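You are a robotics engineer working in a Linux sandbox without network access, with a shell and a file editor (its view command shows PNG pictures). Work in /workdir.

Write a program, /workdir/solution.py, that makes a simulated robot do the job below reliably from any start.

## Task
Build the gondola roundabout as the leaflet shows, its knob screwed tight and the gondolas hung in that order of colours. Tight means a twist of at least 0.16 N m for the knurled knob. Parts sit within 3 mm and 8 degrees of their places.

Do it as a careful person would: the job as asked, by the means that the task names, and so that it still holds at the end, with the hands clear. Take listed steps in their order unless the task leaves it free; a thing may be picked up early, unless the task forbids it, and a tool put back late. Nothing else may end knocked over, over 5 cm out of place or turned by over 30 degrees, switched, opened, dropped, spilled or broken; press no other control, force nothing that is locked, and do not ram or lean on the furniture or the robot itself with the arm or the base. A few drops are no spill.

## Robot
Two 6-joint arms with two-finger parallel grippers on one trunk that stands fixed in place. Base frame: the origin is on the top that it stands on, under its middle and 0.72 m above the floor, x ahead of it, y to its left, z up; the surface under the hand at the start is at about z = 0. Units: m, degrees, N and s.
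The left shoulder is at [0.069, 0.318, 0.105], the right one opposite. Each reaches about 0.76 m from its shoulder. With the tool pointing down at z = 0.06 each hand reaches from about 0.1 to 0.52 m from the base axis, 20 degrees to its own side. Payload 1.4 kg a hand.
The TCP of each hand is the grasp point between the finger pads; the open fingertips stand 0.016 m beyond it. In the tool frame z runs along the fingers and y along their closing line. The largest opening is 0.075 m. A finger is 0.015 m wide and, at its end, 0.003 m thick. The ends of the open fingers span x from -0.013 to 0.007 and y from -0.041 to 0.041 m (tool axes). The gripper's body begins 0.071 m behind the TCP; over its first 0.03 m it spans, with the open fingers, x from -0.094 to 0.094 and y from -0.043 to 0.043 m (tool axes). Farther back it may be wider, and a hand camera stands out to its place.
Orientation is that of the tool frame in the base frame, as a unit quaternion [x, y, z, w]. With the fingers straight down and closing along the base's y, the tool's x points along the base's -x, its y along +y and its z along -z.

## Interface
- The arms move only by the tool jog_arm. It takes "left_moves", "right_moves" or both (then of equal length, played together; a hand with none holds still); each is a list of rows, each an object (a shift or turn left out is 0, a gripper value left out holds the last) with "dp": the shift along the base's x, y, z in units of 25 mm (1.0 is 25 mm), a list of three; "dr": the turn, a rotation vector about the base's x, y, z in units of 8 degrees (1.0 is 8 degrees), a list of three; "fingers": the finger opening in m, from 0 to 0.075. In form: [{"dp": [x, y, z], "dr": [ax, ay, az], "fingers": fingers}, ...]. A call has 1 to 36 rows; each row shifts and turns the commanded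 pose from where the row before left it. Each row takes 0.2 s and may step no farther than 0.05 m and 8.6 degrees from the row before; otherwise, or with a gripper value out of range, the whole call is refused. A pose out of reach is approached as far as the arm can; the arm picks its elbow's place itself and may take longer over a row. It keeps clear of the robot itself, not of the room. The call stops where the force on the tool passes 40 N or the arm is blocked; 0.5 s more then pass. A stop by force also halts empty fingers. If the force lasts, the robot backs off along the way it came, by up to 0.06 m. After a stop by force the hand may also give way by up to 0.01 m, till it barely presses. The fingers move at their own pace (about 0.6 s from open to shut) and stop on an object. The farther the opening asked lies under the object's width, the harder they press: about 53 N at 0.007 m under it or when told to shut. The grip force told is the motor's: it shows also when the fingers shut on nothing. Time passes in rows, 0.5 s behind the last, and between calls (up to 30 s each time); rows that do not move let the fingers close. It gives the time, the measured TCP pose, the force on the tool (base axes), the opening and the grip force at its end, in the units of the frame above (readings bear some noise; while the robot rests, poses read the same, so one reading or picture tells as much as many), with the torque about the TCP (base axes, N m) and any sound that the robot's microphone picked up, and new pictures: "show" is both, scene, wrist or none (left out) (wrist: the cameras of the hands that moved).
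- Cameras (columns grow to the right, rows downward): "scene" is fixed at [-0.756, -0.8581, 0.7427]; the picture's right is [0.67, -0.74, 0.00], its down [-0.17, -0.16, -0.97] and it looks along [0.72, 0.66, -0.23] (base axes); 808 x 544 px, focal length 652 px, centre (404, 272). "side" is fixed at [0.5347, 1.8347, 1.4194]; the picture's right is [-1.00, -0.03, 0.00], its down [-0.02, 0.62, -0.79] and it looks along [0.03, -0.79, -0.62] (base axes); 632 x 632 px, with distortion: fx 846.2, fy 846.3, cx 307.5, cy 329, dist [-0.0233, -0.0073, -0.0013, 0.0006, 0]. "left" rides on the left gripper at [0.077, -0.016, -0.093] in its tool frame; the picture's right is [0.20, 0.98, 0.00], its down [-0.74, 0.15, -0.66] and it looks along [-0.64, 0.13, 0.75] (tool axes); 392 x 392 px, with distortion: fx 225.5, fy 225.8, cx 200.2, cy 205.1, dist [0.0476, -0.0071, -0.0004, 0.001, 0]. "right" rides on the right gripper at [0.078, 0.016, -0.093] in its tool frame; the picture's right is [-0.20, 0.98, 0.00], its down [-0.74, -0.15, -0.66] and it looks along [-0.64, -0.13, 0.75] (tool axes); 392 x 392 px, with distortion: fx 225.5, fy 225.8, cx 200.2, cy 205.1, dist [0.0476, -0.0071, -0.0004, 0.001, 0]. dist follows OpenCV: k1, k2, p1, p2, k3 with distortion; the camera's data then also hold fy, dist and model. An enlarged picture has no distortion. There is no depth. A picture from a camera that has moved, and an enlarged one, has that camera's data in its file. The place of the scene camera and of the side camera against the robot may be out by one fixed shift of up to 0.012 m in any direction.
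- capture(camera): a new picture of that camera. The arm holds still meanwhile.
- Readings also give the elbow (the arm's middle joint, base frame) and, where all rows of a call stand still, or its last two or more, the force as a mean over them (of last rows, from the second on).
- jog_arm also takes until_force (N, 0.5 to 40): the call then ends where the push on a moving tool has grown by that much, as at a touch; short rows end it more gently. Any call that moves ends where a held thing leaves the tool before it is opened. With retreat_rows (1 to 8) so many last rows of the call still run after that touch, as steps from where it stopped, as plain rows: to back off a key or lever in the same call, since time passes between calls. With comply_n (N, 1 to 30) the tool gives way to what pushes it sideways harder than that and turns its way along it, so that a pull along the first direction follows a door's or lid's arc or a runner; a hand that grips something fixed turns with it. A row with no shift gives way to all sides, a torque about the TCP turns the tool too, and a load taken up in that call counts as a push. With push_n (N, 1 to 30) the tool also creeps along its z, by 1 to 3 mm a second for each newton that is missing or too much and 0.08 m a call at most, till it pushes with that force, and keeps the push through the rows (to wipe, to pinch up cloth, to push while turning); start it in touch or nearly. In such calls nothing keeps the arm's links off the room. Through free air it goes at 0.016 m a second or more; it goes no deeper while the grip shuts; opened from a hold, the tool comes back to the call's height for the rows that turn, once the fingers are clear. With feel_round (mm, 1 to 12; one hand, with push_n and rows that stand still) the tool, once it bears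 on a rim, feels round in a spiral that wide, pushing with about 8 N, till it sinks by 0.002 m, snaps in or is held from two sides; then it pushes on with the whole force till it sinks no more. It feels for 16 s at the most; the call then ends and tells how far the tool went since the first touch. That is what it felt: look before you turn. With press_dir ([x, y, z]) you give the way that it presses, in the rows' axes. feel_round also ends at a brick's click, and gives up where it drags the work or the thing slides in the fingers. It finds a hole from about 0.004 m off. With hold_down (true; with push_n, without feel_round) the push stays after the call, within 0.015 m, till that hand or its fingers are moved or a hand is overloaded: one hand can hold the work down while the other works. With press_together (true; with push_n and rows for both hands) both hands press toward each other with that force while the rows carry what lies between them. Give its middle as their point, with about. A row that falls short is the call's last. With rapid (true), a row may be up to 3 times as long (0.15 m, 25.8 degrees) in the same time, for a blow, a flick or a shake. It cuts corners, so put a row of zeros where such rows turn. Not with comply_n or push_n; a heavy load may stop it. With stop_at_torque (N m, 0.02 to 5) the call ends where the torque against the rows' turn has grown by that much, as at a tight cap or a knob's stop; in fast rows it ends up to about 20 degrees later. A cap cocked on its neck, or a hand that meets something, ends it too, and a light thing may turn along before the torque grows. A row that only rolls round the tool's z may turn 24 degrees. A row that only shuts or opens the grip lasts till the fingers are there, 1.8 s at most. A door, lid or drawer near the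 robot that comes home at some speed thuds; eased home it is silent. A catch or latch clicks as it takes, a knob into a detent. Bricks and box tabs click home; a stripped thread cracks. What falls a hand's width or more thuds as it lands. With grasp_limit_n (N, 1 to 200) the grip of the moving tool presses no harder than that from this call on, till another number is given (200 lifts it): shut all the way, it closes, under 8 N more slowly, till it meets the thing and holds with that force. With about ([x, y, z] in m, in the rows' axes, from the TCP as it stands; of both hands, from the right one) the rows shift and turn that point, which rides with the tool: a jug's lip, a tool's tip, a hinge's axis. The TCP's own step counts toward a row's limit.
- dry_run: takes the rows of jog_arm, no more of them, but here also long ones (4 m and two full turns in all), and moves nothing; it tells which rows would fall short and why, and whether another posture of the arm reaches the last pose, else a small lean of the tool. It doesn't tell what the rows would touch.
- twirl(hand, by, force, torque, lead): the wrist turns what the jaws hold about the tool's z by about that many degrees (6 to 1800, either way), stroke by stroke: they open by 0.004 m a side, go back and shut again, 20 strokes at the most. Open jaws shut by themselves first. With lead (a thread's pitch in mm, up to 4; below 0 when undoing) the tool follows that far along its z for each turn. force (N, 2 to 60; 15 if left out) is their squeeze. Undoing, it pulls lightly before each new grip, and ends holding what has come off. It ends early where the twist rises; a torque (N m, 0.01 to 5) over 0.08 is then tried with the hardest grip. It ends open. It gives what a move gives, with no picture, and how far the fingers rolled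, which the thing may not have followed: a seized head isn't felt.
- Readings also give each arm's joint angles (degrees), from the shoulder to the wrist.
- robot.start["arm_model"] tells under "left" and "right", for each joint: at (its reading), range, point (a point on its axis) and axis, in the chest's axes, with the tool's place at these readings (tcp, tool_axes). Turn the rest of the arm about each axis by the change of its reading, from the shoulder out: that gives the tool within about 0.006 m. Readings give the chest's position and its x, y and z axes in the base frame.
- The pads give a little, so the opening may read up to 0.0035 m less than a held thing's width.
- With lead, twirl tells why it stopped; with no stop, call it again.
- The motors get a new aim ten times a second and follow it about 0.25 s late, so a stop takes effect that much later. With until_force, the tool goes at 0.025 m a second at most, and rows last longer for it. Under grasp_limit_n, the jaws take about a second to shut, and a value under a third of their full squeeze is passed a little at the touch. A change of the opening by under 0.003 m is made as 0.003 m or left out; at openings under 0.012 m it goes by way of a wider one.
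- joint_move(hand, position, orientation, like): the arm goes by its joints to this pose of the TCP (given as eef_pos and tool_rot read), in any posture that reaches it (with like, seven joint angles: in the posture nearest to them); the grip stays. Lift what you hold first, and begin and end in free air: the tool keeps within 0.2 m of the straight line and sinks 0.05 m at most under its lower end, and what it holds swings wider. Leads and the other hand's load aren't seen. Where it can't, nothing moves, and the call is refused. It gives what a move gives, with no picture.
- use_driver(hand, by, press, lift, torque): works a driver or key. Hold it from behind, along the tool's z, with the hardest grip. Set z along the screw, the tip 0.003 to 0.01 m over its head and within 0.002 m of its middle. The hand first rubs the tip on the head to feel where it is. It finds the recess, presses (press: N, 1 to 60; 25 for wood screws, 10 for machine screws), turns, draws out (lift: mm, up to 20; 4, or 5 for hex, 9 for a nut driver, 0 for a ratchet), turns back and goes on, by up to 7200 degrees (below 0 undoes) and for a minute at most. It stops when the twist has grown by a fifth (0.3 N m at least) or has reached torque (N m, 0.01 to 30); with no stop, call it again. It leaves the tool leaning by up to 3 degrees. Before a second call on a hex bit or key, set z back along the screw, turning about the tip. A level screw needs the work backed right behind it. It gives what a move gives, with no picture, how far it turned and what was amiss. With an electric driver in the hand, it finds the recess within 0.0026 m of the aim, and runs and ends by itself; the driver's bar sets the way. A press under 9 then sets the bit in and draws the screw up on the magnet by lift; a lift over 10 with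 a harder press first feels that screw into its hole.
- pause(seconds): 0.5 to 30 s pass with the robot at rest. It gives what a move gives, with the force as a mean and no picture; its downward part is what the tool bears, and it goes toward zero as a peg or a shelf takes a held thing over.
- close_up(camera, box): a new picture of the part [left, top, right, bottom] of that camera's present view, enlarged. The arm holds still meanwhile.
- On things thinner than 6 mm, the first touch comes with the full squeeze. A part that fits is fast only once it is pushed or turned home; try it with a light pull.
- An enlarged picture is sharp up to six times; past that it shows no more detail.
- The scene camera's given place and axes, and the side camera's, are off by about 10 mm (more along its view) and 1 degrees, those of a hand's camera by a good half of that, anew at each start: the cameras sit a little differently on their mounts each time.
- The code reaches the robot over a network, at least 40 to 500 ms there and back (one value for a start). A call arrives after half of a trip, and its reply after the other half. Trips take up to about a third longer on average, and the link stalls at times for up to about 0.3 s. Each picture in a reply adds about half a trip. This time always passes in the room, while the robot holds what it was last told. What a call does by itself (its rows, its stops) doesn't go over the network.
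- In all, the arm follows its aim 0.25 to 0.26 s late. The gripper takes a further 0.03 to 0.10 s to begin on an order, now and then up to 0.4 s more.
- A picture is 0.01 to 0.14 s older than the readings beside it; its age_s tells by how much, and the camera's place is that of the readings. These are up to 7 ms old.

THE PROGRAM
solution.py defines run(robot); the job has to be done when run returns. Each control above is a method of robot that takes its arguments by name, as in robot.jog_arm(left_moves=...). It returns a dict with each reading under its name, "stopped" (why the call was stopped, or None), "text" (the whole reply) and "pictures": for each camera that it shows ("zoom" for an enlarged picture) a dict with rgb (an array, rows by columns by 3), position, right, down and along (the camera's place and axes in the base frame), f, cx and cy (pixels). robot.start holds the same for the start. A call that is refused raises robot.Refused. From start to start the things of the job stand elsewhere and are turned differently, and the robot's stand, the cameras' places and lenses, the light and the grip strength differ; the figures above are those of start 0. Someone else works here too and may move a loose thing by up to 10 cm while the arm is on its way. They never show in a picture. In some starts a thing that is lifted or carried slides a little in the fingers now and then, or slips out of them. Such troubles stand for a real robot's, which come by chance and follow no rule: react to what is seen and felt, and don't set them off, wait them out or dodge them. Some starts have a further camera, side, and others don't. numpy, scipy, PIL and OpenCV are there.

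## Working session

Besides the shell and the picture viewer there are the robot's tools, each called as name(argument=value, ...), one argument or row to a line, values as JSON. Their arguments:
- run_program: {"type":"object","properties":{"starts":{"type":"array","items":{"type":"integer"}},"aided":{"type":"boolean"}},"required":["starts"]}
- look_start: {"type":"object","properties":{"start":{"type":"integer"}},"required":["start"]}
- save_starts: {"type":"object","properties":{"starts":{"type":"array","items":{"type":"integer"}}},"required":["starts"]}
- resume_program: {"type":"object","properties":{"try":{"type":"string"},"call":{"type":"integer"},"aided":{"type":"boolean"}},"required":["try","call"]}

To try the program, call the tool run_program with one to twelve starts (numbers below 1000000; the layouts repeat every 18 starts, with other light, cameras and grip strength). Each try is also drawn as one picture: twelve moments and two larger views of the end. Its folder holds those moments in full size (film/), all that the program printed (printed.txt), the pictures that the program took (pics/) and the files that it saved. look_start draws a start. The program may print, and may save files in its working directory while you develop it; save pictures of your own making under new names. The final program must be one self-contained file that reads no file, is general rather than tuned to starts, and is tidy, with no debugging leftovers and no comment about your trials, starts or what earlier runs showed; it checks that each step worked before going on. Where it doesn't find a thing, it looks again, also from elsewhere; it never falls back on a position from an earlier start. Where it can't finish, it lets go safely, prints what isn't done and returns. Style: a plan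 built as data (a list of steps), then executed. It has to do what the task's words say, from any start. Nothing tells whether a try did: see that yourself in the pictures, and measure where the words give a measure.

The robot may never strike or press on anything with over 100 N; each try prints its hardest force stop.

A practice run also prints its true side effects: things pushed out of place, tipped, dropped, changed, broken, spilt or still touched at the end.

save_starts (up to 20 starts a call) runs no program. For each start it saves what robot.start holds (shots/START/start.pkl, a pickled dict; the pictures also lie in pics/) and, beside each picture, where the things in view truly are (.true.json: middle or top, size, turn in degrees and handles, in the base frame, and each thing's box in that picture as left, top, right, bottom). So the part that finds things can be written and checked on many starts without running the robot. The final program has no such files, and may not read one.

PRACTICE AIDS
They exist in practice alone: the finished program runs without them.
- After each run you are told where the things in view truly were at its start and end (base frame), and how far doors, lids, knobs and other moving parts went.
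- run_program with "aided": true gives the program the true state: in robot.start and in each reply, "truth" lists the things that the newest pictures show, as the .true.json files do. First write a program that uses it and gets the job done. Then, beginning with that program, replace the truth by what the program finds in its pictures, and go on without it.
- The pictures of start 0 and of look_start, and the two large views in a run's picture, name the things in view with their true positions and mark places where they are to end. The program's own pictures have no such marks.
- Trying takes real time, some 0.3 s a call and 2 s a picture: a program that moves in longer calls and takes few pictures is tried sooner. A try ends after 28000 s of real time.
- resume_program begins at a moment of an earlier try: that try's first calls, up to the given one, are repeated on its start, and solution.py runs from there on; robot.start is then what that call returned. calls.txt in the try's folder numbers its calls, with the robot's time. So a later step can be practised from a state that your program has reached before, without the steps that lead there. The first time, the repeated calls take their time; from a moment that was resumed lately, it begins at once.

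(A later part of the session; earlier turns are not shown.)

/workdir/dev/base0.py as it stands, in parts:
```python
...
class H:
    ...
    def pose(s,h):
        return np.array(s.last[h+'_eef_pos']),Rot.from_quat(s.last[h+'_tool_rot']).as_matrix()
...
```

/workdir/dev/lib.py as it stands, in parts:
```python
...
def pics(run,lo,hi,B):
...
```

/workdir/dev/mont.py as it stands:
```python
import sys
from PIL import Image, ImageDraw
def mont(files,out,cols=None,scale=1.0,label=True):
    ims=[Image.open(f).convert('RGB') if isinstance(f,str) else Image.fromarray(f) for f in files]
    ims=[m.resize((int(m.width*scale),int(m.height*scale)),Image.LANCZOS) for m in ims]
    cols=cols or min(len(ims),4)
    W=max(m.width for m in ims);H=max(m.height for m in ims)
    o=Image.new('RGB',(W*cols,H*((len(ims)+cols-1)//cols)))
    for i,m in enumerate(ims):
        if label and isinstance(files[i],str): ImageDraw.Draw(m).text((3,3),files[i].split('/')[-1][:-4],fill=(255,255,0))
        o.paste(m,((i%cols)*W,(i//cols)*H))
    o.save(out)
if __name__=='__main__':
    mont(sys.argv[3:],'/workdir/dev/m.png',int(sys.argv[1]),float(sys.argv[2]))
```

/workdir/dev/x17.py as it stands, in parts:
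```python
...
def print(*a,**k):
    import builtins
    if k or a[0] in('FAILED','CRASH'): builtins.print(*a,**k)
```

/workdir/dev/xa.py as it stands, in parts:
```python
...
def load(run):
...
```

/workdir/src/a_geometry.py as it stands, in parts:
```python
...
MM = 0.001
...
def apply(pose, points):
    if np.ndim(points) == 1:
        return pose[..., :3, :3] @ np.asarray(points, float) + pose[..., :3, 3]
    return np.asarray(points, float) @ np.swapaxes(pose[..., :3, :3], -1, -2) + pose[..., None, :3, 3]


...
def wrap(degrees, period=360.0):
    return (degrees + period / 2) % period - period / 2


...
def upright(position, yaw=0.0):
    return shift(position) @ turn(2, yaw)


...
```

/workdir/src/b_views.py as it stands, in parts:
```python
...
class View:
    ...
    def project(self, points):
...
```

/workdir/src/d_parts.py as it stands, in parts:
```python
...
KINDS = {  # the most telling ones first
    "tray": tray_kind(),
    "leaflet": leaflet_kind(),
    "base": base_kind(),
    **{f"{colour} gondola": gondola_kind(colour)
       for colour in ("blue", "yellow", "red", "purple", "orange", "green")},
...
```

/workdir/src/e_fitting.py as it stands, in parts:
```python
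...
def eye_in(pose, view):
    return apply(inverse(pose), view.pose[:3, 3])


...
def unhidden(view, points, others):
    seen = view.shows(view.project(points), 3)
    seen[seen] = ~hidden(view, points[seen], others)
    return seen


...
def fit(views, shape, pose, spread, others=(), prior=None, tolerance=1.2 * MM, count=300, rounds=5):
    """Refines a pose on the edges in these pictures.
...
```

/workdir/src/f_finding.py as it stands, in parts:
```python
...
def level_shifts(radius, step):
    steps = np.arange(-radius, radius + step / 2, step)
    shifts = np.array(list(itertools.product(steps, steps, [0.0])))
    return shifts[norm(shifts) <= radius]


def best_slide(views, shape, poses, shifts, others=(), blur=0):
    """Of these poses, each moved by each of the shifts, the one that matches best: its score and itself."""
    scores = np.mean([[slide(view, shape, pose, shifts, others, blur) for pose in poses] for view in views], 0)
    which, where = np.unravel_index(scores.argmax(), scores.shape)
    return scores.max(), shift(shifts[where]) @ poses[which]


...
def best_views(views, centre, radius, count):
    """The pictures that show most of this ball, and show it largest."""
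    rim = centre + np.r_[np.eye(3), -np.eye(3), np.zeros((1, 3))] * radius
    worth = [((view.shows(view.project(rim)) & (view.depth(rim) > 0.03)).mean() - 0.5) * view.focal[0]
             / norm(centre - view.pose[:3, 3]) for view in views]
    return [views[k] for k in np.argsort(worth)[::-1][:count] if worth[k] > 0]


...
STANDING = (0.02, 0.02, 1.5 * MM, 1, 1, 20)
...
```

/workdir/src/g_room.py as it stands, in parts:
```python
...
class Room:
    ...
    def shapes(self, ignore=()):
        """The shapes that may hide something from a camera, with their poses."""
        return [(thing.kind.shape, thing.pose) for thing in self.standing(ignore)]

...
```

run_program(
  starts=[100,101,103,104,105,107,108,110,112,115],
  aided=true,
)

```text
start 100: the program ran to its end; ended at 2172 s after 1072 calls; force stops 0; side effects: none; picture: runs/041_start100/film.png
truly, at the start (base frame, m): roundabout base middle [0.36, 0.195, 0.098], turned -90.0 degrees; toy fir middle [0.451, 0.542, 0.044], turned -41.0 degrees; toy fir middle [0.432, 0.396, 0.044], turned -5.0 degrees; red slalom flag middle [0.465, 0.414, 0.041], turned -90.0 degrees; blue slalom flag middle [0.465, 0.346, 0.041], turned -90.0 degrees; station house middle [0.306, 0.579, 0.024], turned -151.0 degrees; station roof middle [0.28, 0.44, 0.02], turned -90.0 degrees; long mast sleeve middle [0.28, 0.355, 0.027], turned -90.0 degrees; short mast sleeve middle [0.142, -0.206, 0.012], turned 117.0 degrees; bearing ring middle [0.303, -0.211, 0.014], turned -148.0 degrees; lift wheel middle [0.4, -0.383, 0.021], turned -177.0 degrees; red gondola middle [0.154, 0.57, 0.017], turned 91.0 degrees; yellow gondola middle [0.359, -0.22, 0.046], turned -64.0 degrees; blue gondola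 middle [0.367, 0.359, 0.046], turned -15.0 degrees; green gondola middle [0.487, -0.197, 0.046], turned 59.0 degrees; orange gondola middle [0.58, 0.543, 0.017], turned 98.0 degrees
truly, at the end (base frame, m): roundabout base middle [0.36, 0.195, 0.098], turned -90.0 degrees; toy fir middle [0.439, 0.116, 0.054], turned 162.0 degrees; toy fir middle [0.439, 0.273, 0.054], turned 41.0 degrees; red slalom flag middle [0.282, 0.273, 0.051], turned -91.0 degrees; blue slalom flag middle [0.282, 0.116, 0.051], turned 89.0 degrees; station house middle [0.36, 0.195, 0.046], turned 144.0 degrees; station roof middle [0.41, 0.346, 0.02], turned -132.0 degrees; long mast sleeve middle [0.28, 0.355, 0.027], turned -90.0 degrees; short mast sleeve middle [0.142, -0.206, 0.012], turned 117.0 degrees; bearing ring middle [0.303, -0.211, 0.014], turned -148.0 degrees; lift wheel middle [0.4, -0.383, 0.021], turned -177.0 degrees; red gondola middle [0.154, 0.57, 0.017], turned 91.0 degrees; yellow gondola middle [0.359, -0.22, 0.046], turned -64.0 degrees; blue gondola middle [0.366, 0.36, 0.046], turned -16.0 degrees; green gondola middle [0.487, -0.197, 0.046], turned 59.0 degrees; orange gondola middle [0.58, 0.543, 0.017], turned 98.0 degrees
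FAILED SlideOnMast(name='roof', height=51, yaw=0)

start 101: the program ran to its end; ended at 4643 s after 1834 calls; force stops 0; side effects: none; picture: runs/041_start101/film.png
truly, at the start (base frame, m): roundabout base middle [0.26, 0.195, 0.098], turned -90.0 degrees; toy fir middle [0.351, 0.561, 0.044], turned 40.0 degrees; toy fir middle [0.485, 0.567, 0.014], turned -112.0 degrees; red slalom flag middle [0.365, 0.414, 0.041], turned -90.0 degrees; blue slalom flag middle [0.365, 0.346, 0.041], turned -90.0 degrees; station house middle [0.17, 0.568, 0.024], turned -99.0 degrees; station roof middle [0.18, 0.44, 0.02], turned -90.0 degrees; long mast sleeve middle [0.18, 0.355, 0.027], turned -90.0 degrees; short mast sleeve middle [0.139, -0.193, 0.021], turned -142.0 degrees; bearing ring middle [0.133, -0.368, 0.014], turned -21.0 degrees; lift wheel middle [0.313, -0.32, 0.021], turned 92.0 degrees; red gondola middle [0.283, 0.433, 0.046], turned 96.0 degrees; yellow gondola middle [0.258, -0.194, 0.046], turned 172.0 degrees; blue gondola middle [0.252, 0.546, 0.046], turned 60.0 degrees; green gondola middle [0.357, -0.143, 0.046], turned 162.0 degrees; orange gondola middle [0.275, 0.485, 0.046], turned -90.0 degrees
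truly, at the end (base frame, m): roundabout base middle [0.26, 0.195, 0.098], turned -90.0 degrees; toy fir middle [0.339, 0.117, 0.054], turned -36.0 degrees; toy fir middle [0.338, 0.273, 0.054], turned -146.0 degrees; red slalom flag middle [0.183, 0.273, 0.051], turned 88.0 degrees; blue slalom flag middle [0.27, 0.203, 0.063], turned 120.0 degrees; station house middle [0.26, 0.195, 0.109], turned 174.0 degrees; station roof middle [0.18, 0.44, 0.02], turned -90.0 degrees; long mast sleeve middle [0.18, 0.355, 0.027], turned -90.0 degrees; short mast sleeve middle [0.139, -0.193, 0.021], turned -142.0 degrees; bearing ring middle [0.133, -0.368, 0.014], turned -21.0 degrees; lift wheel middle [0.313, -0.32, 0.021], turned 92.0 degrees; red gondola middle [0.283, 0.433, 0.046], turned 96.0 degrees; yellow gondola middle [0.258, -0.194, 0.046], turned 172.0 degrees; blue gondola middle [0.252, 0.546, 0.046], turned 60.0 degrees; green gondola middle [0.357, -0.143, 0.046], turned 162.0 degrees; orange gondola middle [0.275, 0.485, 0.046], turned -90.0 degrees
FAILED Plug(name='blue flag', socket='near right')
FAILED SlideOnMast(name='house', height=21, yaw=0)

start 103: the program ran to its end; ended at 6132 s after 2960 calls; force stops 0; side effects: none; picture: runs/041_start103/film.png
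truly, at the start (base frame, m): roundabout base middle [0.31, 0.145, 0.098], turned -90.0 degrees; toy fir middle [0.468, 0.295, 0.035], turned 119.0 degrees; toy fir middle [0.364, 0.544, 0.035], turned 77.0 degrees; red slalom flag middle [0.415, 0.364, 0.041], turned -90.0 degrees; blue slalom flag middle [0.415, 0.296, 0.041], turned -90.0 degrees; station house middle [0.27, 0.495, 0.024], turned 92.0 degrees; station roof middle [0.23, 0.39, 0.02], turned -90.0 degrees; long mast sleeve middle [0.104, 0.453, 0.018], turned -176.0 degrees; short mast sleeve middle [0.242, -0.338, 0.021], turned -45.0 degrees; bearing ring middle [0.243, -0.283, 0.014], turned -162.0 degrees; lift wheel middle [0.36, -0.34, 0.021], turned -90.0 degrees; red gondola middle [0.273, 0.29, 0.046], turned 28.0 degrees; yellow gondola middle [0.279, -0.154, 0.046], turned -72.0 degrees; blue gondola middle [0.453, 0.488, 0.046], turned 148.0 degrees; green gondola middle [0.373, -0.183, 0.046], turned -68.0 degrees; orange gondola middle [0.348, 0.288, 0.046], turned 6.0 degrees
truly, at the end (base frame, m): roundabout base middle [0.31, 0.144, 0.098], turned -90.0 degrees; toy fir middle [0.388, 0.067, 0.054], turned 74.0 degrees; toy fir middle [0.432, 0.218, 0.025], turned 106.0 degrees; red slalom flag middle [0.232, 0.222, 0.051], turned 90.0 degrees; blue slalom flag middle [0.232, 0.066, 0.051], turned -91.0 degrees; station house middle [0.31, 0.145, 0.046], turned 45.0 degrees; station roof middle [0.31, 0.144, 0.072], turned -140.0 degrees; long mast sleeve middle [0.31, 0.144, 0.101], turned 101.0 degrees; short mast sleeve middle [0.31, 0.144, 0.131], turned 64.0 degrees; bearing ring middle [0.31, 0.144, 0.147], turned -179.0 degrees; lift wheel middle [0.311, 0.144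, 0.164], turned -93.0 degrees; red gondola middle [0.247, 0.188, 0.137], turned -112.0 degrees; yellow gondola middle [0.244, 0.111, 0.137], turned -16.0 degrees; blue gondola middle [0.305, 0.067, 0.137], turned 157.0 degrees; green gondola middle [0.375, 0.102, 0.137], turned 33.0 degrees; orange gondola middle [0.379, 0.179, 0.137], turned 176.0 degrees
FAILED Plug(name='red flag', socket='near left')
FAILED Recheck(step=Plug(name='fir 2', socket='far left'))

start 104: the program ran to its end; ended at 4816 s after 2131 calls; force stops 0; side effects: none; picture: runs/041_start104/film.png
truly, at the start (base frame, m): roundabout base middle [0.36, 0.195, 0.098], turned -90.0 degrees; toy fir middle [0.517, 0.523, 0.035], turned 88.0 degrees; toy fir middle [0.376, 0.664, 0.014], turned 53.0 degrees; red slalom flag middle [0.465, 0.414, 0.041], turned -90.0 degrees; blue slalom flag middle [0.465, 0.346, 0.041], turned -90.0 degrees; station house middle [0.295, 0.57, 0.024], turned 87.0 degrees; station roof middle [0.28, 0.44, 0.02], turned -90.0 degrees; long mast sleeve middle [0.299, 0.362, 0.027], turned 29.0 degrees; short mast sleeve middle [0.167, -0.202, 0.012], turned -165.0 degrees; bearing ring middle [0.22, -0.364, 0.009], turned -130.0 degrees; lift wheel middle [0.41, -0.29, 0.021], turned -90.0 degrees; red gondola middle [0.375, 0.415, 0.046], turned -90.0 degrees; yellow gondola middle [0.332, -0.133, 0.046], turned -72.0 degrees; blue gondola middle [0.435, 0.575, 0.046], turned -163.0 degrees; green gondola middle [0.328, 0.052, 0.046], turned -3.0 degrees; orange gondola middle [0.359, 0.504, 0.046], turned 95.0 degrees
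truly, at the end (base frame, m): roundabout base middle [0.36, 0.194, 0.098], turned -90.0 degrees; toy fir middle [0.438, 0.116, 0.054], turned -55.0 degrees; toy fir middle [0.438, 0.272, 0.054], turned 35.0 degrees; red slalom flag middle [0.283, 0.272, 0.051], turned -90.0 degrees; blue slalom flag middle [0.282, 0.116, 0.051], turned -90.0 degrees; station house middle [0.36, 0.195, 0.046], turned 21.0 degrees; station roof middle [0.36, 0.195, 0.072], turned -132.0 degrees; long mast sleeve middle [0.36, 0.194, 0.101], turned -6.0 degrees; short mast sleeve middle [0.36, 0.195, 0.131], turned -92.0 degrees; bearing ring middle [0.36, 0.195, 0.147], turned -2.0 degrees; lift wheel middle [0.361, 0.195, 0.164], turned -34.0 degrees; red gondola middle [0.298, 0.237, 0.137], turned -4.0 degrees; yellow gondola middle [0.293, 0.161, 0.136], turned 2.0 degrees; blue gondola middle [0.356, 0.119, 0.137], turned 92.0 degrees; green gondola middle [0.424, 0.151, 0.137], turned -33.0 degrees; orange gondola middle [0.43, 0.228, 0.137], turned 71.0 degrees

start 105: the program ran to its end; ended at 4576 s after 2385 calls; force stops 0; side effects: lift gondola orange on the floor; picture: runs/041_start105/film.png
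truly, at the start (base frame, m): roundabout base middle [0.26, 0.145, 0.098], turned -90.0 degrees; toy fir middle [0.287, 0.453, 0.044], turned 168.0 degrees; toy fir middle [0.416, 0.359, 0.035], turned -139.0 degrees; red slalom flag middle [0.365, 0.364, 0.041], turned -90.0 degrees; blue slalom flag middle [0.365, 0.296, 0.041], turned -90.0 degrees; station house middle [0.153, 0.53, 0.024], turned 10.0 degrees; station roof middle [0.18, 0.39, 0.02], turned -90.0 degrees; long mast sleeve middle [0.213, 0.289, 0.027], turned -97.0 degrees; short mast sleeve middle [0.203, -0.191, 0.021], turned 110.0 degrees; bearing ring middle [0.146, -0.294, 0.014], turned 82.0 degrees; lift wheel middle [0.31, -0.34, 0.021], turned -90.0 degrees; red gondola middle [0.275, 0.365, 0.046], turned -90.0 degrees; yellow gondola middle [0.255, -0.18, 0.046], turned -90.0 degrees; blue gondola middle [0.364, 0.532, 0.046], turned 148.0 degrees; green gondola middle [0.192, -0.126, 0.046], turned -84.0 degrees; orange gondola middle [0.488, 0.3, 0.017], turned -84.0 degrees
truly, at the end (base frame, m): roundabout base middle [0.26, 0.145, 0.098], turned -90.0 degrees; toy fir middle [0.338, 0.067, 0.054], turned 12.0 degrees; toy fir middle [0.338, 0.223, 0.054], turned -170.0 degrees; red slalom flag middle [0.182, 0.223, 0.051], turned -90.0 degrees; blue slalom flag middle [0.182, 0.068, 0.051], turned -91.0 degrees; station house middle [0.26, 0.145, 0.046], turned -107.0 degrees; station roof middle [0.26, 0.145, 0.072], turned -175.0 degrees; long mast sleeve middle [0.261, 0.145, 0.101], turned -71.0 degrees; short mast sleeve middle [0.26, 0.146, 0.131], turned 145.0 degrees; lift wheel middle [0.26, 0.145, 0.164], turned -93.0 degrees; red gondola middle [0.197, 0.186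, 0.136], turned -156.0 degrees; yellow gondola middle [0.192, 0.11, 0.134], turned -39.0 degrees; blue gondola middle [0.255, 0.07, 0.136], turned 29.0 degrees; green gondola middle [0.323, 0.103, 0.138], turned -89.0 degrees; orange gondola middle [0.694, 0.382, -0.682], turned -154.0 degrees; purple gondola middle [0.264, 0.221, 0.138], turned -153.0 degrees
FAILED Hang(name='orange gondola', fork=4)

start 107: the program ran to its end; ended at 2114 s after 1057 calls; force stops 0; side effects: none; picture: runs/041_start107/film.png
truly, at the start (base frame, m): roundabout base middle [0.31, 0.345, 0.098], turned -90.0 degrees; toy fir middle [0.407, 0.647, 0.044], turned -71.0 degrees; toy fir middle [0.331, 0.499, 0.044], turned -4.0 degrees; red slalom flag middle [0.415, 0.564, 0.041], turned -90.0 degrees; blue slalom flag middle [0.415, 0.496, 0.041], turned -90.0 degrees; station house middle [0.169, 0.696, 0.021], turned 57.0 degrees; station roof middle [0.261, 0.632, 0.02], turned -166.0 degrees; long mast sleeve middle [0.241, 0.486, 0.027], turned 168.0 degrees; short mast sleeve middle [0.214, -0.227, 0.021], turned -136.0 degrees; bearing ring middle [0.018, -0.081, 0.005], turned 6.0 degrees; lift wheel middle [0.363, -0.227, 0.021], turned 83.0 degrees; red gondola middle [0.325, 0.565, 0.046], turned -90.0 degrees; yellow gondola middle [0.255, 0.04, 0.046], turned -125.0 degrees; blue gondola middle [0.536, 0.561, 0.017], turned 89.0 degrees; green gondola middle [0.22, 0.138, 0.046], turned -26.0 degrees; orange gondola middle [0.378, 0.545, 0.046], turned 176.0 degrees
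truly, at the end (base frame, m): roundabout base middle [0.31, 0.345, 0.098], turned -90.0 degrees; toy fir middle [0.388, 0.267, 0.054], turned -146.0 degrees; toy fir middle [0.389, 0.423, 0.054], turned -48.0 degrees; red slalom flag middle [0.232, 0.424, 0.051], turned -91.0 degrees; blue slalom flag middle [0.233, 0.267, 0.051], turned -91.0 degrees; station house middle [0.309, 0.345, 0.046], turned -84.0 degrees; station roof middle [0.31, 0.345, 0.072], turned -168.0 degrees; long mast sleeve middle [0.31, 0.345, 0.101], turned 105.0 degrees; short mast sleeve middle [0.31, 0.345, 0.131], turned -64.0 degrees; bearing ring middle [-0.076, -0.115, 0.005], turned 1.0 degrees; lift wheel middle [0.363, -0.227, 0.021], turned 83.0 degrees; red gondola middle [0.326, 0.562, 0.046], turned -86.0 degrees; yellow gondola middle [0.255, 0.04, 0.046], turned -125.0 degrees; blue gondola middle [0.536, 0.561, 0.017], turned 89.0 degrees; green gondola middle [0.22, 0.138, 0.046], turned -26.0 degrees; orange gondola middle [0.378, 0.545, 0.046], turned 176.0 degrees
FAILED SlideOnMast(name='ring', height=133, yaw=0)

start 108: the program ran to its end; ended at 4620 s after 1978 calls; force stops 0; side effects: none; picture: runs/041_start108/film.png
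truly, at the start (base frame, m): roundabout base middle [0.31, 0.345, 0.098], turned -90.0 degrees; toy fir middle [0.444, 0.721, 0.044], turned 26.0 degrees; toy fir middle [0.377, 0.502, 0.044], turned -14.0 degrees; red slalom flag middle [0.415, 0.564, 0.041], turned -90.0 degrees; blue slalom flag middle [0.415, 0.496, 0.041], turned -90.0 degrees; station house middle [0.256, 0.725, 0.024], turned 24.0 degrees; station roof middle [0.23, 0.59, 0.02], turned -90.0 degrees; long mast sleeve middle [0.245, 0.532, 0.027], turned -157.0 degrees; short mast sleeve middle [0.216, -0.194, 0.021], turned 81.0 degrees; bearing ring middle [0.236, -0.018, 0.014], turned 102.0 degrees; lift wheel middle [0.353, -0.212, 0.021], turned 88.0 degrees; red gondola middle [0.454, 0.623, 0.046], turned 91.0 degrees; yellow gondola middle [0.288, 0.048, 0.046], turned -111.0 degrees; blue gondola middle [0.342, 0.653, 0.046], turned -29.0 degrees; green gondola middle [0.283, 0.206, 0.046], turned 71.0 degrees; orange gondola middle [0.311, 0.584, 0.046], turned 113.0 degrees
truly, at the end (base frame, m): roundabout base middle [0.309, 0.345, 0.098], turned -90.0 degrees; toy fir middle [0.388, 0.421, 0.054], turned -15.0 degrees; toy fir middle [0.386, 0.266, 0.054], turned -21.0 degrees; red slalom flag middle [0.232, 0.424, 0.051], turned -91.0 degrees; blue slalom flag middle [0.231, 0.268, 0.051], turned -92.0 degrees; station house middle [0.309, 0.345, 0.046], turned -26.0 degrees; station roof middle [0.308, 0.345, 0.072], turned -108.0 degrees; long mast sleeve middle [0.309, 0.344, 0.101], turned 168.0 degrees; short mast sleeve middle [0.309, 0.345, 0.131], turned 164.0 degrees; bearing ring middle [0.309, 0.345, 0.147], turned 120.0 degrees; lift wheel middle [0.31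, 0.345, 0.164], turned 144.0 degrees; red gondola middle [0.25, 0.388, 0.137], turned 43.0 degrees; yellow gondola middle [0.24, 0.314, 0.137], turned 149.0 degrees; blue gondola middle [0.301, 0.269, 0.137], turned -151.0 degrees; green gondola middle [0.372, 0.299, 0.137], turned -85.0 degrees; orange gondola middle [0.382, 0.377, 0.137], turned 161.0 degrees

start 110: the program ran to its end; ended at 4660 s after 2086 calls; force stops 0; side effects: none; picture: runs/041_start110/film.png
truly, at the start (base frame, m): roundabout base middle [0.36, 0.145, 0.098], turned -90.0 degrees; toy fir middle [0.519, 0.489, 0.035], turned 86.0 degrees; toy fir middle [0.519, 0.436, 0.035], turned 26.0 degrees; red slalom flag middle [0.465, 0.364, 0.041], turned -90.0 degrees; blue slalom flag middle [0.465, 0.296, 0.041], turned -90.0 degrees; station house middle [0.362, 0.412, 0.024], turned 104.0 degrees; station roof middle [0.28, 0.39, 0.02], turned -90.0 degrees; long mast sleeve middle [0.28, 0.305, 0.027], turned -90.0 degrees; short mast sleeve middle [0.201, -0.275, 0.01], turned 102.0 degrees; bearing ring middle [0.272, -0.323, 0.014], turned -105.0 degrees; lift wheel middle [0.412, -0.393, 0.021], turned 92.0 degrees; red gondola middle [0.447, 0.461, 0.046], turned -28.0 degrees; yellow gondola middle [0.317, -0.156, 0.046], turned -118.0 degrees; blue gondola middle [0.36, 0.601, 0.017], turned 3.0 degrees; green gondola middle [0.429, -0.21, 0.046], turned 142.0 degrees; orange gondola middle [0.506, 0.376, 0.046], turned -102.0 degrees
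truly, at the end (base frame, m): roundabout base middle [0.36, 0.144, 0.098], turned -90.0 degrees; toy fir middle [0.438, 0.066, 0.054], turned 55.0 degrees; toy fir middle [0.439, 0.223, 0.054], turned -86.0 degrees; red slalom flag middle [0.283, 0.222, 0.051], turned -90.0 degrees; blue slalom flag middle [0.282, 0.066, 0.051], turned -90.0 degrees; station house middle [0.36, 0.145, 0.046], turned 65.0 degrees; station roof middle [0.361, 0.144, 0.072], turned -129.0 degrees; long mast sleeve middle [0.36, 0.144, 0.101], turned -130.0 degrees; short mast sleeve middle [0.36, 0.145, 0.131], turned -101.0 degrees; bearing ring middle [0.361, 0.145, 0.147], turned -63.0 degrees; lift wheel middle [0.36, 0.145, 0.164], turned 151.0 degrees; red gondola middle [0.295, 0.181, 0.137], turned -84.0 degrees; yellow gondola middle [0.295, 0.105, 0.137], turned -61.0 degrees; blue gondola middle [0.361, 0.068, 0.137], turned -132.0 degrees; green gondola middle [0.426, 0.108, 0.137], turned -157.0 degrees; orange gondola middle [0.425, 0.183, 0.137], turned 171.0 degrees

start 112: the program ran to its end; ended at 2003 s after 860 calls; force stops 0; side effects: none; picture: runs/041_start112/film.png
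truly, at the start (base frame, m): roundabout base middle [0.31, 0.145, 0.098], turned -90.0 degrees; toy fir middle [0.294, 0.354, 0.044], turned -117.0 degrees; toy fir middle [0.382, 0.369, 0.044], turned -87.0 degrees; red slalom flag middle [0.415, 0.364, 0.041], turned -90.0 degrees; blue slalom flag middle [0.415, 0.296, 0.041], turned -90.0 degrees; station house middle [0.23, 0.485, 0.024], turned -90.0 degrees; station roof middle [0.23, 0.39, 0.02], turned -90.0 degrees; long mast sleeve middle [0.093, 0.438, 0.018], turned -13.0 degrees; short mast sleeve middle [0.233, -0.377, 0.021], turned 133.0 degrees; lift wheel middle [0.36, -0.34, 0.021], turned -90.0 degrees; red gondola middle [0.535, 0.494, 0.017], turned 86.0 degrees; yellow gondola middle [0.283, -0.162, 0.046], turned 57.0 degrees; blue gondola middle [0.287, 0.515, 0.046], turned 101.0 degrees; green gondola middle [0.423, -0.18, 0.046], turned 70.0 degrees; orange gondola middle [0.376, 0.424, 0.046], turned 175.0 degrees; purple gondola middle [0.533, 0.453, 0.017], turned 95.0 degrees
truly, at the end (base frame, m): roundabout base middle [0.31, 0.145, 0.098], turned -90.0 degrees; toy fir middle [0.389, 0.066, 0.054], turned -163.0 degrees; toy fir middle [0.388, 0.223, 0.054], turned -117.0 degrees; red slalom flag middle [0.232, 0.223, 0.051], turned -91.0 degrees; blue slalom flag middle [0.232, 0.067, 0.051], turned -92.0 degrees; station house middle [0.31, 0.146, 0.046], turned -128.0 degrees; station roof middle [0.24, 0.382, 0.02], turned -98.0 degrees; long mast sleeve middle [0.093, 0.438, 0.018], turned -13.0 degrees; short mast sleeve middle [0.233, -0.377, 0.021], turned 133.0 degrees; lift wheel middle [0.36, -0.34, 0.021], turned -90.0 degrees; red gondola middle [0.535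, 0.494, 0.017], turned 86.0 degrees; yellow gondola middle [0.283, -0.162, 0.046], turned 57.0 degrees; blue gondola middle [0.287, 0.515, 0.046], turned 101.0 degrees; green gondola middle [0.423, -0.18, 0.046], turned 70.0 degrees; orange gondola middle [0.376, 0.424, 0.046], turned 175.0 degrees; purple gondola middle [0.533, 0.453, 0.017], turned 95.0 degrees
FAILED SlideOnMast(name='roof', height=51, yaw=0)

start 115: the program ran to its end; ended at 2866 s after 1282 calls; force stops 0; side effects: none; picture: runs/041_start115/film.png
truly, at the start (base frame, m): roundabout base middle [0.36, 0.145, 0.098], turned -90.0 degrees; toy fir middle [0.432, 0.479, 0.044], turned 96.0 degrees; toy fir middle [0.5, 0.427, 0.044], turned -166.0 degrees; red slalom flag middle [0.465, 0.364, 0.041], turned -90.0 degrees; blue slalom flag middle [0.465, 0.296, 0.041], turned -90.0 degrees; station house middle [0.293, 0.526, 0.024], turned -2.0 degrees; station roof middle [0.188, 0.469, 0.011], turned -112.0 degrees; long mast sleeve middle [0.312, 0.339, 0.027], turned -153.0 degrees; short mast sleeve middle [0.115, -0.233, 0.012], turned -58.0 degrees; bearing ring middle [0.236, -0.213, 0.014], turned -114.0 degrees; lift wheel middle [0.391, -0.403, 0.021], turned -83.0 degrees; red gondola middle [0.423, 0.296, 0.046], turned 4.0 degrees; yellow gondola middle [0.332, -0.152, 0.046], turned -92.0 degrees; blue gondola middle [0.369, 0.613, 0.017], turned 4.0 degrees; green gondola middle [0.476, -0.217, 0.046], turned -113.0 degrees; orange gondola middle [0.338, 0.452, 0.046], turned -108.0 degrees
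truly, at the end (base frame, m): roundabout base middle [0.36, 0.145, 0.098], turned -90.0 degrees; toy fir middle [0.438, 0.068, 0.054], turned 56.0 degrees; toy fir middle [0.439, 0.223, 0.054], turned 142.0 degrees; red slalom flag middle [0.282, 0.223, 0.051], turned -92.0 degrees; blue slalom flag middle [0.283, 0.067, 0.051], turned -91.0 degrees; station house middle [0.293, 0.526, 0.024], turned -3.0 degrees; station roof middle [0.188, 0.469, 0.011], turned -112.0 degrees; long mast sleeve middle [0.312, 0.339, 0.027], turned -153.0 degrees; short mast sleeve middle [0.115, -0.233, 0.012], turned -58.0 degrees; bearing ring middle [0.236, -0.213, 0.014], turned -114.0 degrees; lift wheel middle [0.391, -0.403, 0.021], turned -83.0 degrees; red gondola middle [0.423, 0.296, 0.046], turned 3.0 degrees; yellow gondola middle [0.332, -0.152, 0.046], turned -92.0 degrees; blue gondola middle [0.369, 0.613, 0.017], turned 4.0 degrees; green gondola middle [0.476, -0.217, 0.046], turned -113.0 degrees; orange gondola middle [0.338, 0.452, 0.046], turned -108.0 degrees
FAILED SlideOnMast(name='house', height=21, yaw=0)
```

```bash
cd /workdir && for s in 100 101 103 104 105 107 108 110 112 115; do echo "== $s"; grep -h "DROP\|FAILED\|TROUBLE\| lost \| push " runs/041_start$s/log.txt | grep -v "dropped for the test" | sed 's/ t[0-9]* c[0-9]*\]/]/' | cut -c1-110; done
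```

```text
== 100
[155] DROP blue flag [0.341 0.182 0.297] 28.431
[368] lost stopped in row 5 (left hand): the held thing left the tool; the commanded pose is now the measured 
[369] TROUBLE the fir 1 slipped out of the left hand
[464] lost stopped in row 7 (left hand): the held thing left the tool; the commanded pose is now the measured 
[465] TROUBLE the fir 1 slipped out of the left hand
[568] DROP fir 1 [0.45  0.135 0.166] 10.23
[855] DROP roof [0.362 0.203 0.215] 0.396
[931] TROUBLE the roof could not be gripped where it was
[997] TROUBLE the roof could not be gripped where it was
[1066] TROUBLE the roof could not be gripped where it was
[1066] FAILED SlideOnMast(name='roof', height=51, yaw=0)
== 101
[161] DROP blue flag [0.31  0.156 0.178] 15.917
[353] TROUBLE the blue flag could not be gripped where it was
[553] TROUBLE the blue flag is not in its place
[740] TROUBLE the blue flag could not be gripped where it was
[740] FAILED Plug(name='blue flag', socket='near right')
[853] DROP purple gondola [0.294 0.044 0.153] 8.594
[1025] DROP fir 2 [ 0.269 -0.078  0.071] 103.076
[1311] TROUBLE the house is not in its place
[1488] TROUBLE the house could not be gripped where it was
[1660] TROUBLE the house could not be gripped where it was
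[1828] TROUBLE the house could not be gripped where it was
[1828] FAILED SlideOnMast(name='house', height=21, yaw=0)
== 103
[148] DROP blue flag [0.295 0.069 0.211] 21.07
[303] DROP red flag [0.314 0.238 0.161] 5.345
[451] DROP red gondola [0.274 0.284 0.09 ] 0.886
[699] TROUBLE the red flag could not be lined up
[791] TROUBLE the left arm was stopped: left hand out of reach, approached as far as the arm can
[791] FAILED Plug(name='red flag', socket='near left')
[910] lost stopped in row 8 (left hand): the held thing left the tool; the commanded pose is now the measured 
[911] TROUBLE the house slipped out of the left hand
[1035] DROP roof [0.342 0.215 0.238] 11.205
[1162] DROP long sleeve [0.123 0.453 0.07 ] 0.359
[1346] DROP ring [ 0.293 -0.227  0.105] 0.39
[1477] DROP wheel [ 0.355 -0.341  0.055] 0.805
[1554] TROUBLE the wheel is not where it should be
[1963] DROP blue gondola [0.51  0.248 0.212] 20.299
[2047] DROP orange gondola [ 0.321 -0.183  0.139] 1.146
[2413] DROP green gondola [ 0.416 -0.077  0.179] 7.347
[2502] lost stopped in row 16 (right hand): the held thing left the tool; the commanded pose is now the measur
[2503] TROUBLE the green gondola slipped out of the right hand
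[2758] TROUBLE the fir 2 is not where it should be
[2847] TROUBLE the fir 2 is not where it should be
[2946] DROP fir 2 [0.388 0.227 0.086] 2.283
[2948] FAILED Recheck(step=Plug(name='fir 2', socket='far left'))
== 104
[289] DROP fir 1 [0.407 0.111 0.15 ] 3.805
[457] DROP red gondola [ 0.324 -0.024  0.115] 4.294
[555] DROP fir 2 [0.298 0.062 0.148] 90.675
[740] TROUBLE the roof is not where it should be
[1000] DROP wheel [ 0.395 -0.256  0.145] 7.122
[1135] DROP knob [ 0.346 -0.067  0.187] 3.495
[1581] DROP yellow gondola [ 0.32  -0.122  0.094] 0.806
[1715] lost None 0.0 [ 0.354 -0.096  0.087]
[1716] TROUBLE the red gondola slipped out of the right hand
[1862] DROP purple gondola [0.365 0.31  0.141] 3.515
== 105
[188] DROP red flag [0.284 0.248 0.1  ] 0.695
[327] DROP fir 1 [0.349 0.059 0.136] 6.804
[780] DROP wheel [ 0.344 -0.155  0.113] 2.753
[938] DROP knob [0.284 0.122 0.224] 4.361
[1594] DROP orange gondola [0.457 0.308 0.29 ] 60.277
[1803] TROUBLE the orange gondola is not in its place
[1998] TROUBLE the orange gondola is not in its place
[2185] TROUBLE the orange gondola is not in its place
[2185] FAILED Hang(name='orange gondola', fork=4)
[2203] lost stopped in row 7 (left hand): the held thing left the tool; the commanded pose is now the measured
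[2204] TROUBLE the green gondola slipped out of the left hand
== 107
[149] DROP blue flag [0.249 0.273 0.103] 2.863
[443] DROP roof [0.302 0.607 0.134] 3.557
[597] DROP short sleeve [0.395 0.204 0.217] 1.098
[670] TROUBLE the short sleeve could not be gripped where it was
[790] TROUBLE the ring is not where it should be
[922] TROUBLE the right arm finds no free way
[986] TROUBLE the right arm finds no free way
[1051] TROUBLE the right arm finds no free way
[1051] FAILED SlideOnMast(name='ring', height=133, yaw=0)
== 108
[359] DROP roof [0.228 0.589 0.055] 0.95
[563] DROP ring [0.374 0.2   0.251] 12.457
[650] TROUBLE the ring is not where it should be
[781] DROP wheel [ 0.36  -0.2    0.048] 1.974
[916] DROP knob [0.348 0.255 0.239] 7.99
[1372] DROP yellow gondola [0.25  0.195 0.136] 4.866
[1636] DROP orange gondola [0.412 0.395 0.152] 2.559
[1789] DROP green gondola [0.368 0.217 0.141] 1.941
== 110
[364] DROP roof [0.402 0.222 0.23 ] 4.216
[685] DROP wheel [ 0.293 -0.311  0.062] 0.461
[828] DROP knob [ 0.338 -0.013  0.149] 5.552
[1393] DROP purple gondola [0.381 0.155 0.306] 24.651
[1530] DROP orange gondola [0.475 0.239 0.143] 3.029
[1605] TROUBLE the orange gondola could not be gripped where it was
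[1675] push 5.355 left [ 0.743  0.    -0.669] [-0.473 -0.707 -0.525] [-0.034 -0.034  0.   ]
[1683] TROUBLE the orange gondola could not be gripped where it was
[1924] TROUBLE the fir 2 is not in its place
== 112
[152] DROP blue flag [0.423 0.244 0.105] 4.249
[444] lost stopped in row 15 (left hand): the held thing left the tool; the commanded pose is now the measured
[445] TROUBLE the house slipped out of the left hand
[527] DROP house [0.329 0.368 0.058] 1.035
[651] DROP roof [0.249 0.381 0.072] 0.652
[728] TROUBLE the roof could not be gripped where it was
[790] TROUBLE the roof could not be gripped where it was
[854] TROUBLE the roof could not be gripped where it was
[854] FAILED SlideOnMast(name='roof', height=51, yaw=0)
== 115
[357] DROP fir 1 [0.426 0.073 0.093] 0.249
[706] TROUBLE the house is not where it should be
[914] TROUBLE the house is not where it should be
[1113] TROUBLE the house is not where it should be
[1276] TROUBLE the house is not where it should be
[1276] FAILED SlideOnMast(name='house', height=21, yaw=0)
```

```bash
cd /workdir && grep -n "house" runs/041_start115/log.txt | cut -c1-210 | head -50; grep "examine" runs/041_start115/log.txt | cut -c1-200 | head
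```

```text
65:[144 t315 c50] doubt house 0.331 [0.19  0.694 0.015]
70:[155 t366 c60] doubt house 0.232 [ 0.037 -0.606  0.015]
106:[249 t579 c84] doubt house 0.331 [ 0.564 -0.138  0.015]
111:[259 t606 c85] found house (0.31, array([ 0.567, -0.129,  0.029]), np.float64(91.0))
194:[423 t960 c156] stock house 0.422 [2.18, -3.25, -0.17] mm [-0.05, -0.02, 1.87] deg
229:[468 t1050 c180] doubt house 0.354 [0.191 0.696 0.013]
234:[479 t1082 c188] doubt house 0.354 [0.191 0.696 0.013]
268:[566 t1270 c209] doubt house 0.203 [0.351 0.546 0.034]
273:[577 t1297 c218] doubt house 0.203 [0.514 0.157 0.031]
278:[588 t1330 c222] found house (0.4, array([0.504, 0.139, 0.011]), np.float64(60.0))
338:[699 t1542 c251] ===== SlideOnMast(name='house', height=21, yaw=0) 0
339:[699 t1542 c252] carry house left grip 0 tilt 84 cost 1.906 1.107 (array([0.35 , 0.146, 0.151]), array([ 0.006, -0.   ,  1.   ]))
342:[706 t1559 c252] sight house 0.103 0.127 0.747 0.865 [-12.01, 2.4, -2.4] mm [-0.07, -0.25, 0.11] deg
343:[706 t1559 c252] TROUBLE the house is not where it should be
344:[706 t1559 c252] ===== SlideOnMast(name='house', height=21, yaw=0) 1
365:[769 t1692 c255] stock house 0.245 [-1.82, 0.73, -1.39] mm [0.31, -0.45, -0.54] deg
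383:[779 t1711 c266] doubt house 0.26 [0.202 0.411 0.025]
388:[791 t1744 c275] doubt house 0.26 [0.202 0.411 0.025]
422:[878 t1932 c298] doubt house 0.261 [0.516 0.148 0.036]
427:[890 t1965 c303] found house (0.39, array([0.53 , 0.146, 0.026]), np.float64(120.0))
438:[909 t2025 c325] carry house left grip 0 tilt -90 cost 9.922 3.197 (array([ 0.283, -0.032,  0.035]), array([-0.866, -0.5  ,  0.   ]))
440:[914 t2038 c325] sight house 0.083 0.172 0.315 1.167 [0.91, -8.82, -0.3] mm [-0.12, 0.0, 0.2] deg
441:[914 t2038 c325] TROUBLE the house is not where it should be
442:[914 t2038 c325] ===== SlideOnMast(name='house', height=21, yaw=0) 2
463:[978 t2179 c329] stock house 0.357 [-0.16, -2.17, -1.21] mm [0.83, -1.33, -1.44] deg
481:[988 t2198 c340] doubt house 0.312 [0.506 0.201 0.035]
486:[1000 t2229 c345] found house (0.34, array([0.53 , 0.197, 0.022]), np.float64(122.0))
531:[1108 t2490 c391] carry house left grip 0 tilt -90 cost 11.699 4.971 (array([ 0.283, -0.032,  0.035]), array([-0.866, -0.5  ,  0.   ]))
533:[1113 t2501 c391] sight house 0.052 0.111 0.29 1.175 [7.18, -3.05, 2.22] mm [-0.13, -0.09, 0.21] deg
534:[1113 t2501 c391] TROUBLE the house is not where it should be
535:[1113 t2501 c391] ===== SlideOnMast(name='house', height=21, yaw=0) 3
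556:[1174 t2624 c394] stock house 0.385 [0.99, -0.34, -1.25] mm [0.23, -0.73, -0.38] deg
574:[1184 t2644 c407] doubt house 0.3 [0.507 0.202 0.034]
579:[1195 t2674 c412] found house (0.37, array([0.507, 0.194, 0.003]), np.float64(61.0))
609:[1271 t2846 c433] carry house left grip 0 tilt 84 cost 9.364 8.56 (array([0.349, 0.146, 0.151]), array([0.005, 0.   , 1.   ]))
611:[1276 t2856 c433] sight house 0.064 0.086 0.651 0.963 [-7.08, 4.6, -1.38] mm [0.09, -0.06, -0.16] deg
612:[1276 t2856 c433] TROUBLE the house is not where it should be
613:[1276 t2856 c433] FAILED SlideOnMast(name='house', height=21, yaw=0)
[144 t315 c22] examine [0.365 0.297 0.034] None False
[155 t366 c51] examine [0.19  0.694 0.015] None False
[167 t400 c61] examine [ 0.037 -0.606  0.015] None False
[178 t428 c71] examine [ 0.248 -0.589  0.018] (0.27, np.float64(88.0), array([ 0.204, -0.557,  0.012])) False
[249 t579 c76] examine [0.364 0.296 0.034] None False
[259 t606 c85] examine [ 0.564 -0.138  0.015] (0.31, np.float64(91.0), array([ 0.567, -0.144,  0.029])) False
[270 t655 c117] examine [0.365 0.297 0.036] None (0.24, np.float64(0.0), array([0.365, 0.297, 0.034]))
[433 t978 c161] examine [0.364 0.296 0.033] None (0.27, np.float64(1.0), array([0.365, 0.297, 0.036]))
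[444 t1000 c164] examine [0.421 0.481 0.05 ] (0.51, np.float64(1.0), array([0.423, 0.482, 0.047])) (0.53, np.float64(1.0), array([0.423, 0.482, 0.047]))
[456 t1022 c169] examine [0.481 0.051 0.021] None (0.29, np.float64(39.0), array([0.479, 0.052, 0.024]))
```

```bash
cd /workdir && grep -n "ring\b" runs/041_start107/log.txt | grep -v wring | cut -c1-210 | head -40; cat dev/lg.sh
```

```text
63:[139 t307 c30] found ring (0.39, array([ 0.011, -0.078, -0.002]), np.float64(0.0))
104:[214 t478 c38] stock ring 0.741 [-0.7, 1.15, 0.18] mm [0.12, -0.05, 0.0] deg
267:[505 t998 c69] stock ring 0.586 [1.69, -0.3, 1.92] mm [0.22, -0.32, -0.0] deg
360:[660 t1289 c78] stock ring 0.554 [0.05, -0.34, -0.17] mm [0.1, -0.37, -0.0] deg
400:[733 t1445 c93] stock ring 0.564 [-1.41, 0.38, -0.26] mm [0.25, 0.07, 0.01] deg
438:[783 t1529 c98] ===== SlideOnMast(name='ring', height=133, yaw=0) 0
439:[783 t1529 c99] carry ring left grip 0 tilt -30 cost 14.383 4.572 (array([ 0.29 , -0.05 ,  0.009]), array([0., 0., 1.]))
442:[788 t1548 c99] TRUTH moved bearing ring [0.018, -0.081, 0.005] [-0.076, -0.115, 0.005] 1.0 0
443:[790 t1548 c99] sight ring 0.011 0.041 0.035 0.892 [4.3, -11.31, -0.09] mm [-0.0, -0.0, -0.0] deg
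444:[790 t1548 c99] TROUBLE the ring is not where it should be
445:[790 t1548 c99] ===== SlideOnMast(name='ring', height=133, yaw=0) 1
466:[850 t1667 c101] stock ring 0.044 [1.25, 3.83, -0.36] mm [0.02, -0.38, -0.01] deg
475:[850 t1667 c102] found ring None
493:[907 t1794 c105] found ring None
494:[907 t1794 c108] doubt ring 0.638 [-0.071 -0.106  0.014]
499:[919 t1826 c112] found ring (0.28, array([-0.084, -0.111, -0.002]), np.float64(0.0))
500:[919 t1826 c113] carry ring right grip 0 tilt 0 cost 10.781 1.983 (array([ 0.29 , -0.05 ,  0.009]), array([0., 0., 1.]))
503:[922 t1839 c124] ===== SlideOnMast(name='ring', height=133, yaw=0) 2
524:[983 t1965 c127] stock ring 0.587 [-0.62, -0.99, 0.29] mm [-0.03, 0.05, -0.0] deg
533:[983 t1965 c128] carry ring right grip 0 tilt 0 cost 10.718 1.916 (array([ 0.29 , -0.05 ,  0.009]), array([0., 0., 1.]))
536:[986 t1975 c140] ===== SlideOnMast(name='ring', height=133, yaw=0) 3
557:[1048 t2095 c143] stock ring 0.613 [0.53, 0.18, 0.39] mm [-0.03, 0.06, -0.0] deg
566:[1048 t2095 c143] carry ring right grip 0 tilt 0 cost 10.643 1.839 (array([ 0.29 , -0.05 ,  0.009]), array([0., 0., 1.]))
569:[1051 t2103 c152] FAILED SlideOnMast(name='ring', height=133, yaw=0)
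#!/bin/bash
# lg.sh run lo hi : log lines
awk -v lo=$2 -v hi=$3 '{n=substr($1,2)+0} n>=lo&&n<=hi' /workdir/runs/$1/log.txt | grep -av "regain\|TRUTH\|NOTE head\|joints allow" | cut -c1-${4:-200}
```

```bash
cd /workdir && dev/lg.sh 041_start115 0 280 150 | grep -a "found\|doubt\|fingers\|leaflet\|examine"; cd dev; sed -n 60,140p lib.py | grep -n "def crop" -A8; cat > t60.py <<'EOF'
from lib import *
run='041_start115';f=sorted(glob.glob(f'/workdir/runs/{run}/k*_step.pkl'))[0];B=load(f);room=B.room
V=pics(run,0,144,B);kind=KINDS['house'];room.things['house'].pose=None
p=upright([.293,.526,.009]);near=best_views(V,p[:3,3],.03,5)
p=best_slide(near,kind.shape,[p],level_shifts(.02,.001),room.shapes(),1)[1]
f=fit(near,kind.shape,p,STANDING,room.shapes(),tolerance=2*MM,count=150);print(f.score,f.edges,f.colour,f.pose[:3,3])
ims=[]
for v in near:
    skin,cols=kind.shape.skin(eye_in(f.pose,v),200);px=v.project(apply(f.pose,skin));ok=unhidden(v,apply(f.pose,skin),room.shapes())
    hsv=cv2.cvtColor(cv2.GaussianBlur(v.rgb,(0,0),.7),cv2.COLOR_RGB2HSV_FULL);u=px[ok].round().astype(int);h=hsv[u[:,1],u[:,0]]*np.array([360/256,1/255,1/255]);h[:,0]=wrap(h[:,0])
    if len(h): print(v.kin.side[0],ok.sum(),np.percentile(h[:,0],[15,50,85]).round(),np.percentile(h[:,1],[15,50,85]).round(2),np.percentile(h[:,2],[15,50,85]).round(2))
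cv2.imwrite('m.png',np.hstack([v.rgb for v in near[:3]]+[[v for v in V if v.kin.side=='right'][6].rgb])[...,::-1])
EOF
python t60.py
```

```text
[25 t52 c2] fingers left 0.861 (array([-0.01 ,  0.004,  0.007]), array([-0.083, -0.434,  0.012]))
[45 t94 c3] fingers right 0.876 (array([-0.008,  0.001,  0.002]), array([ 0.165, -0.139,  0.107]))
[49 t106 c6] leaflet 0.59 0.882 [193.35, -95.68, -8.09] mm [-0.0, -0.02, -0.08] deg [-0.75, -2.08, 0.89] mm [-0.0, -0.02, -0.08] deg
[134 t290 c18] leaflet 0.906 0.857 [191.58, -100.18, -7.93] mm [0.02, 0.0, 0.05] deg [0.45, -2.37, 0.31] mm [0.02, 0.0, 0.05] deg
[134 t290 c19] found blue gondola (0.66, array([0.362, 0.578, 0.017]), np.float64(89.0))
[134 t290 c20] found yellow gondola (0.69, array([ 0.322, -0.151,  0.009]), np.float64(0.0))
[134 t290 c20] found red gondola (0.61, array([0.413, 0.298, 0.007]), np.float64(0.0))
[134 t290 c21] doubt purple gondola 0.248 [0.365 0.297 0.034]
[144 t315 c22] examine [0.365 0.297 0.034] None False
[144 t315 c23] found purple gondola None
[144 t315 c23] found orange gondola (0.61, array([0.327, 0.455, 0.008]), np.float64(0.0))
[144 t315 c24] found green gondola (0.54, array([ 0.467, -0.217,  0.008]), np.float64(0.0))
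[144 t315 c37] found wheel (0.37, array([ 0.382, -0.404,  0.009]), np.float64(0.0))
[144 t315 c37] found fir 1 (0.44, array([0.49 , 0.43 , 0.008]), np.float64(0.0))
[144 t315 c38] found fir 2 (0.44, array([0.421, 0.482, 0.009]), np.float64(0.0))
[144 t315 c38] found knob (0.54, array([ 0.14 , -0.408,  0.001]), np.float64(0.0))
[144 t315 c38] found short sleeve (0.7, array([ 0.105, -0.233,  0.001]), np.float64(0.0))
[144 t315 c39] found blue flag (0.42, array([0.456, 0.298, 0.008]), np.float64(1.0))
[144 t315 c40] found red flag (0.47, array([0.455, 0.366, 0.008]), np.float64(1.0))
[144 t315 c40] found roof (0.64, array([0.178, 0.472, 0.   ]), np.float64(0.0))
[144 t315 c50] doubt house 0.331 [0.19  0.694 0.015]
[155 t366 c51] examine [0.19  0.694 0.015] None False
[155 t366 c60] doubt house 0.232 [ 0.037 -0.606  0.015]
[167 t400 c61] examine [ 0.037 -0.606  0.015] None False
[167 t400 c69] doubt long sleeve 0.326 [ 0.248 -0.589  0.018]
[178 t428 c71] examine [ 0.248 -0.589  0.018] (0.27, np.float64(88.0), array([ 0.204, -0.557,  0.012])) False
[178 t428 c71] found long sleeve (0.27, array([ 0.186, -0.558,  0.011]), np.float64(88.0))
[178 t428 c71] found ring (0.59, array([ 0.226, -0.214,  0.008]), np.float64(0.0))
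[239 t560 c75] doubt purple gondola 0.278 [0.364 0.296 0.034]
[249 t579 c76] examine [0.364 0.296 0.034] None False
[249 t579 c77] found purple gondola None
[249 t579 c84] doubt house 0.331 [ 0.564 -0.138  0.015]
[259 t606 c85] examine [ 0.564 -0.138  0.015] (0.31, np.float64(91.0), array([ 0.567, -0.144,  0.029])) False
[259 t606 c85] found house (0.31, array([ 0.567, -0.129,  0.029]), np.float64(91.0))
[259 t606 c113] doubt purple gondola 0.277 [0.365 0.297 0.036]
[270 t655 c117] examine [0.365 0.297 0.036] None (0.24, np.float64(0.0), array([0.365, 0.297, 0.034]))
[270 t655 c141] found purple gondola None
8:def crop(v,items,centre,radius,size=200,n=260):
9-    c=v.project(centre);h=radius*v.scale(centre);S=size/(2*h)
10-    M=np.array([[S,0,size/2-.5-S*c[0]],[0,S,size/2-.5-S*c[1]]]);im=cv2.warpAffine(v.rgb,M,(size,size),flags=cv2.INTER_CUBIC)
11-    for sh,pose in items:
12-        m=edge_marks(v,sh,pose,n)
13-        for p in m[1][v.shows(m[1])&(v.depth(apply(pose,m[0]))>.02)]:
14-            u,w=(M@[*p,1]).round().astype(int)
15-            if 0<=u<size and 0<=w<size: im[w,u]=(0,255,255)
16-    return im
0.20163395606733778 0.7604938757666134 0.020180722891566267 [0.283 0.529 0.01 ]
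l 200 [ 93.  96. 100.] [0.07 0.08 0.08] [0.75 0.78 0.81]
l 191 [ 60. 148. 162.] [0.06 0.07 0.1 ] [0.32 0.76 0.78]
l 200 [ 63.  93. 101.] [0.07 0.08 0.13] [0.41 0.76 0.79]
l 172 [82. 87. 93.] [0.08 0.09 0.09] [0.6  0.62 0.66]
l 78 [ 44.  69. 109.] [0.06 0.09 0.14] [0.24 0.44 0.76]
```

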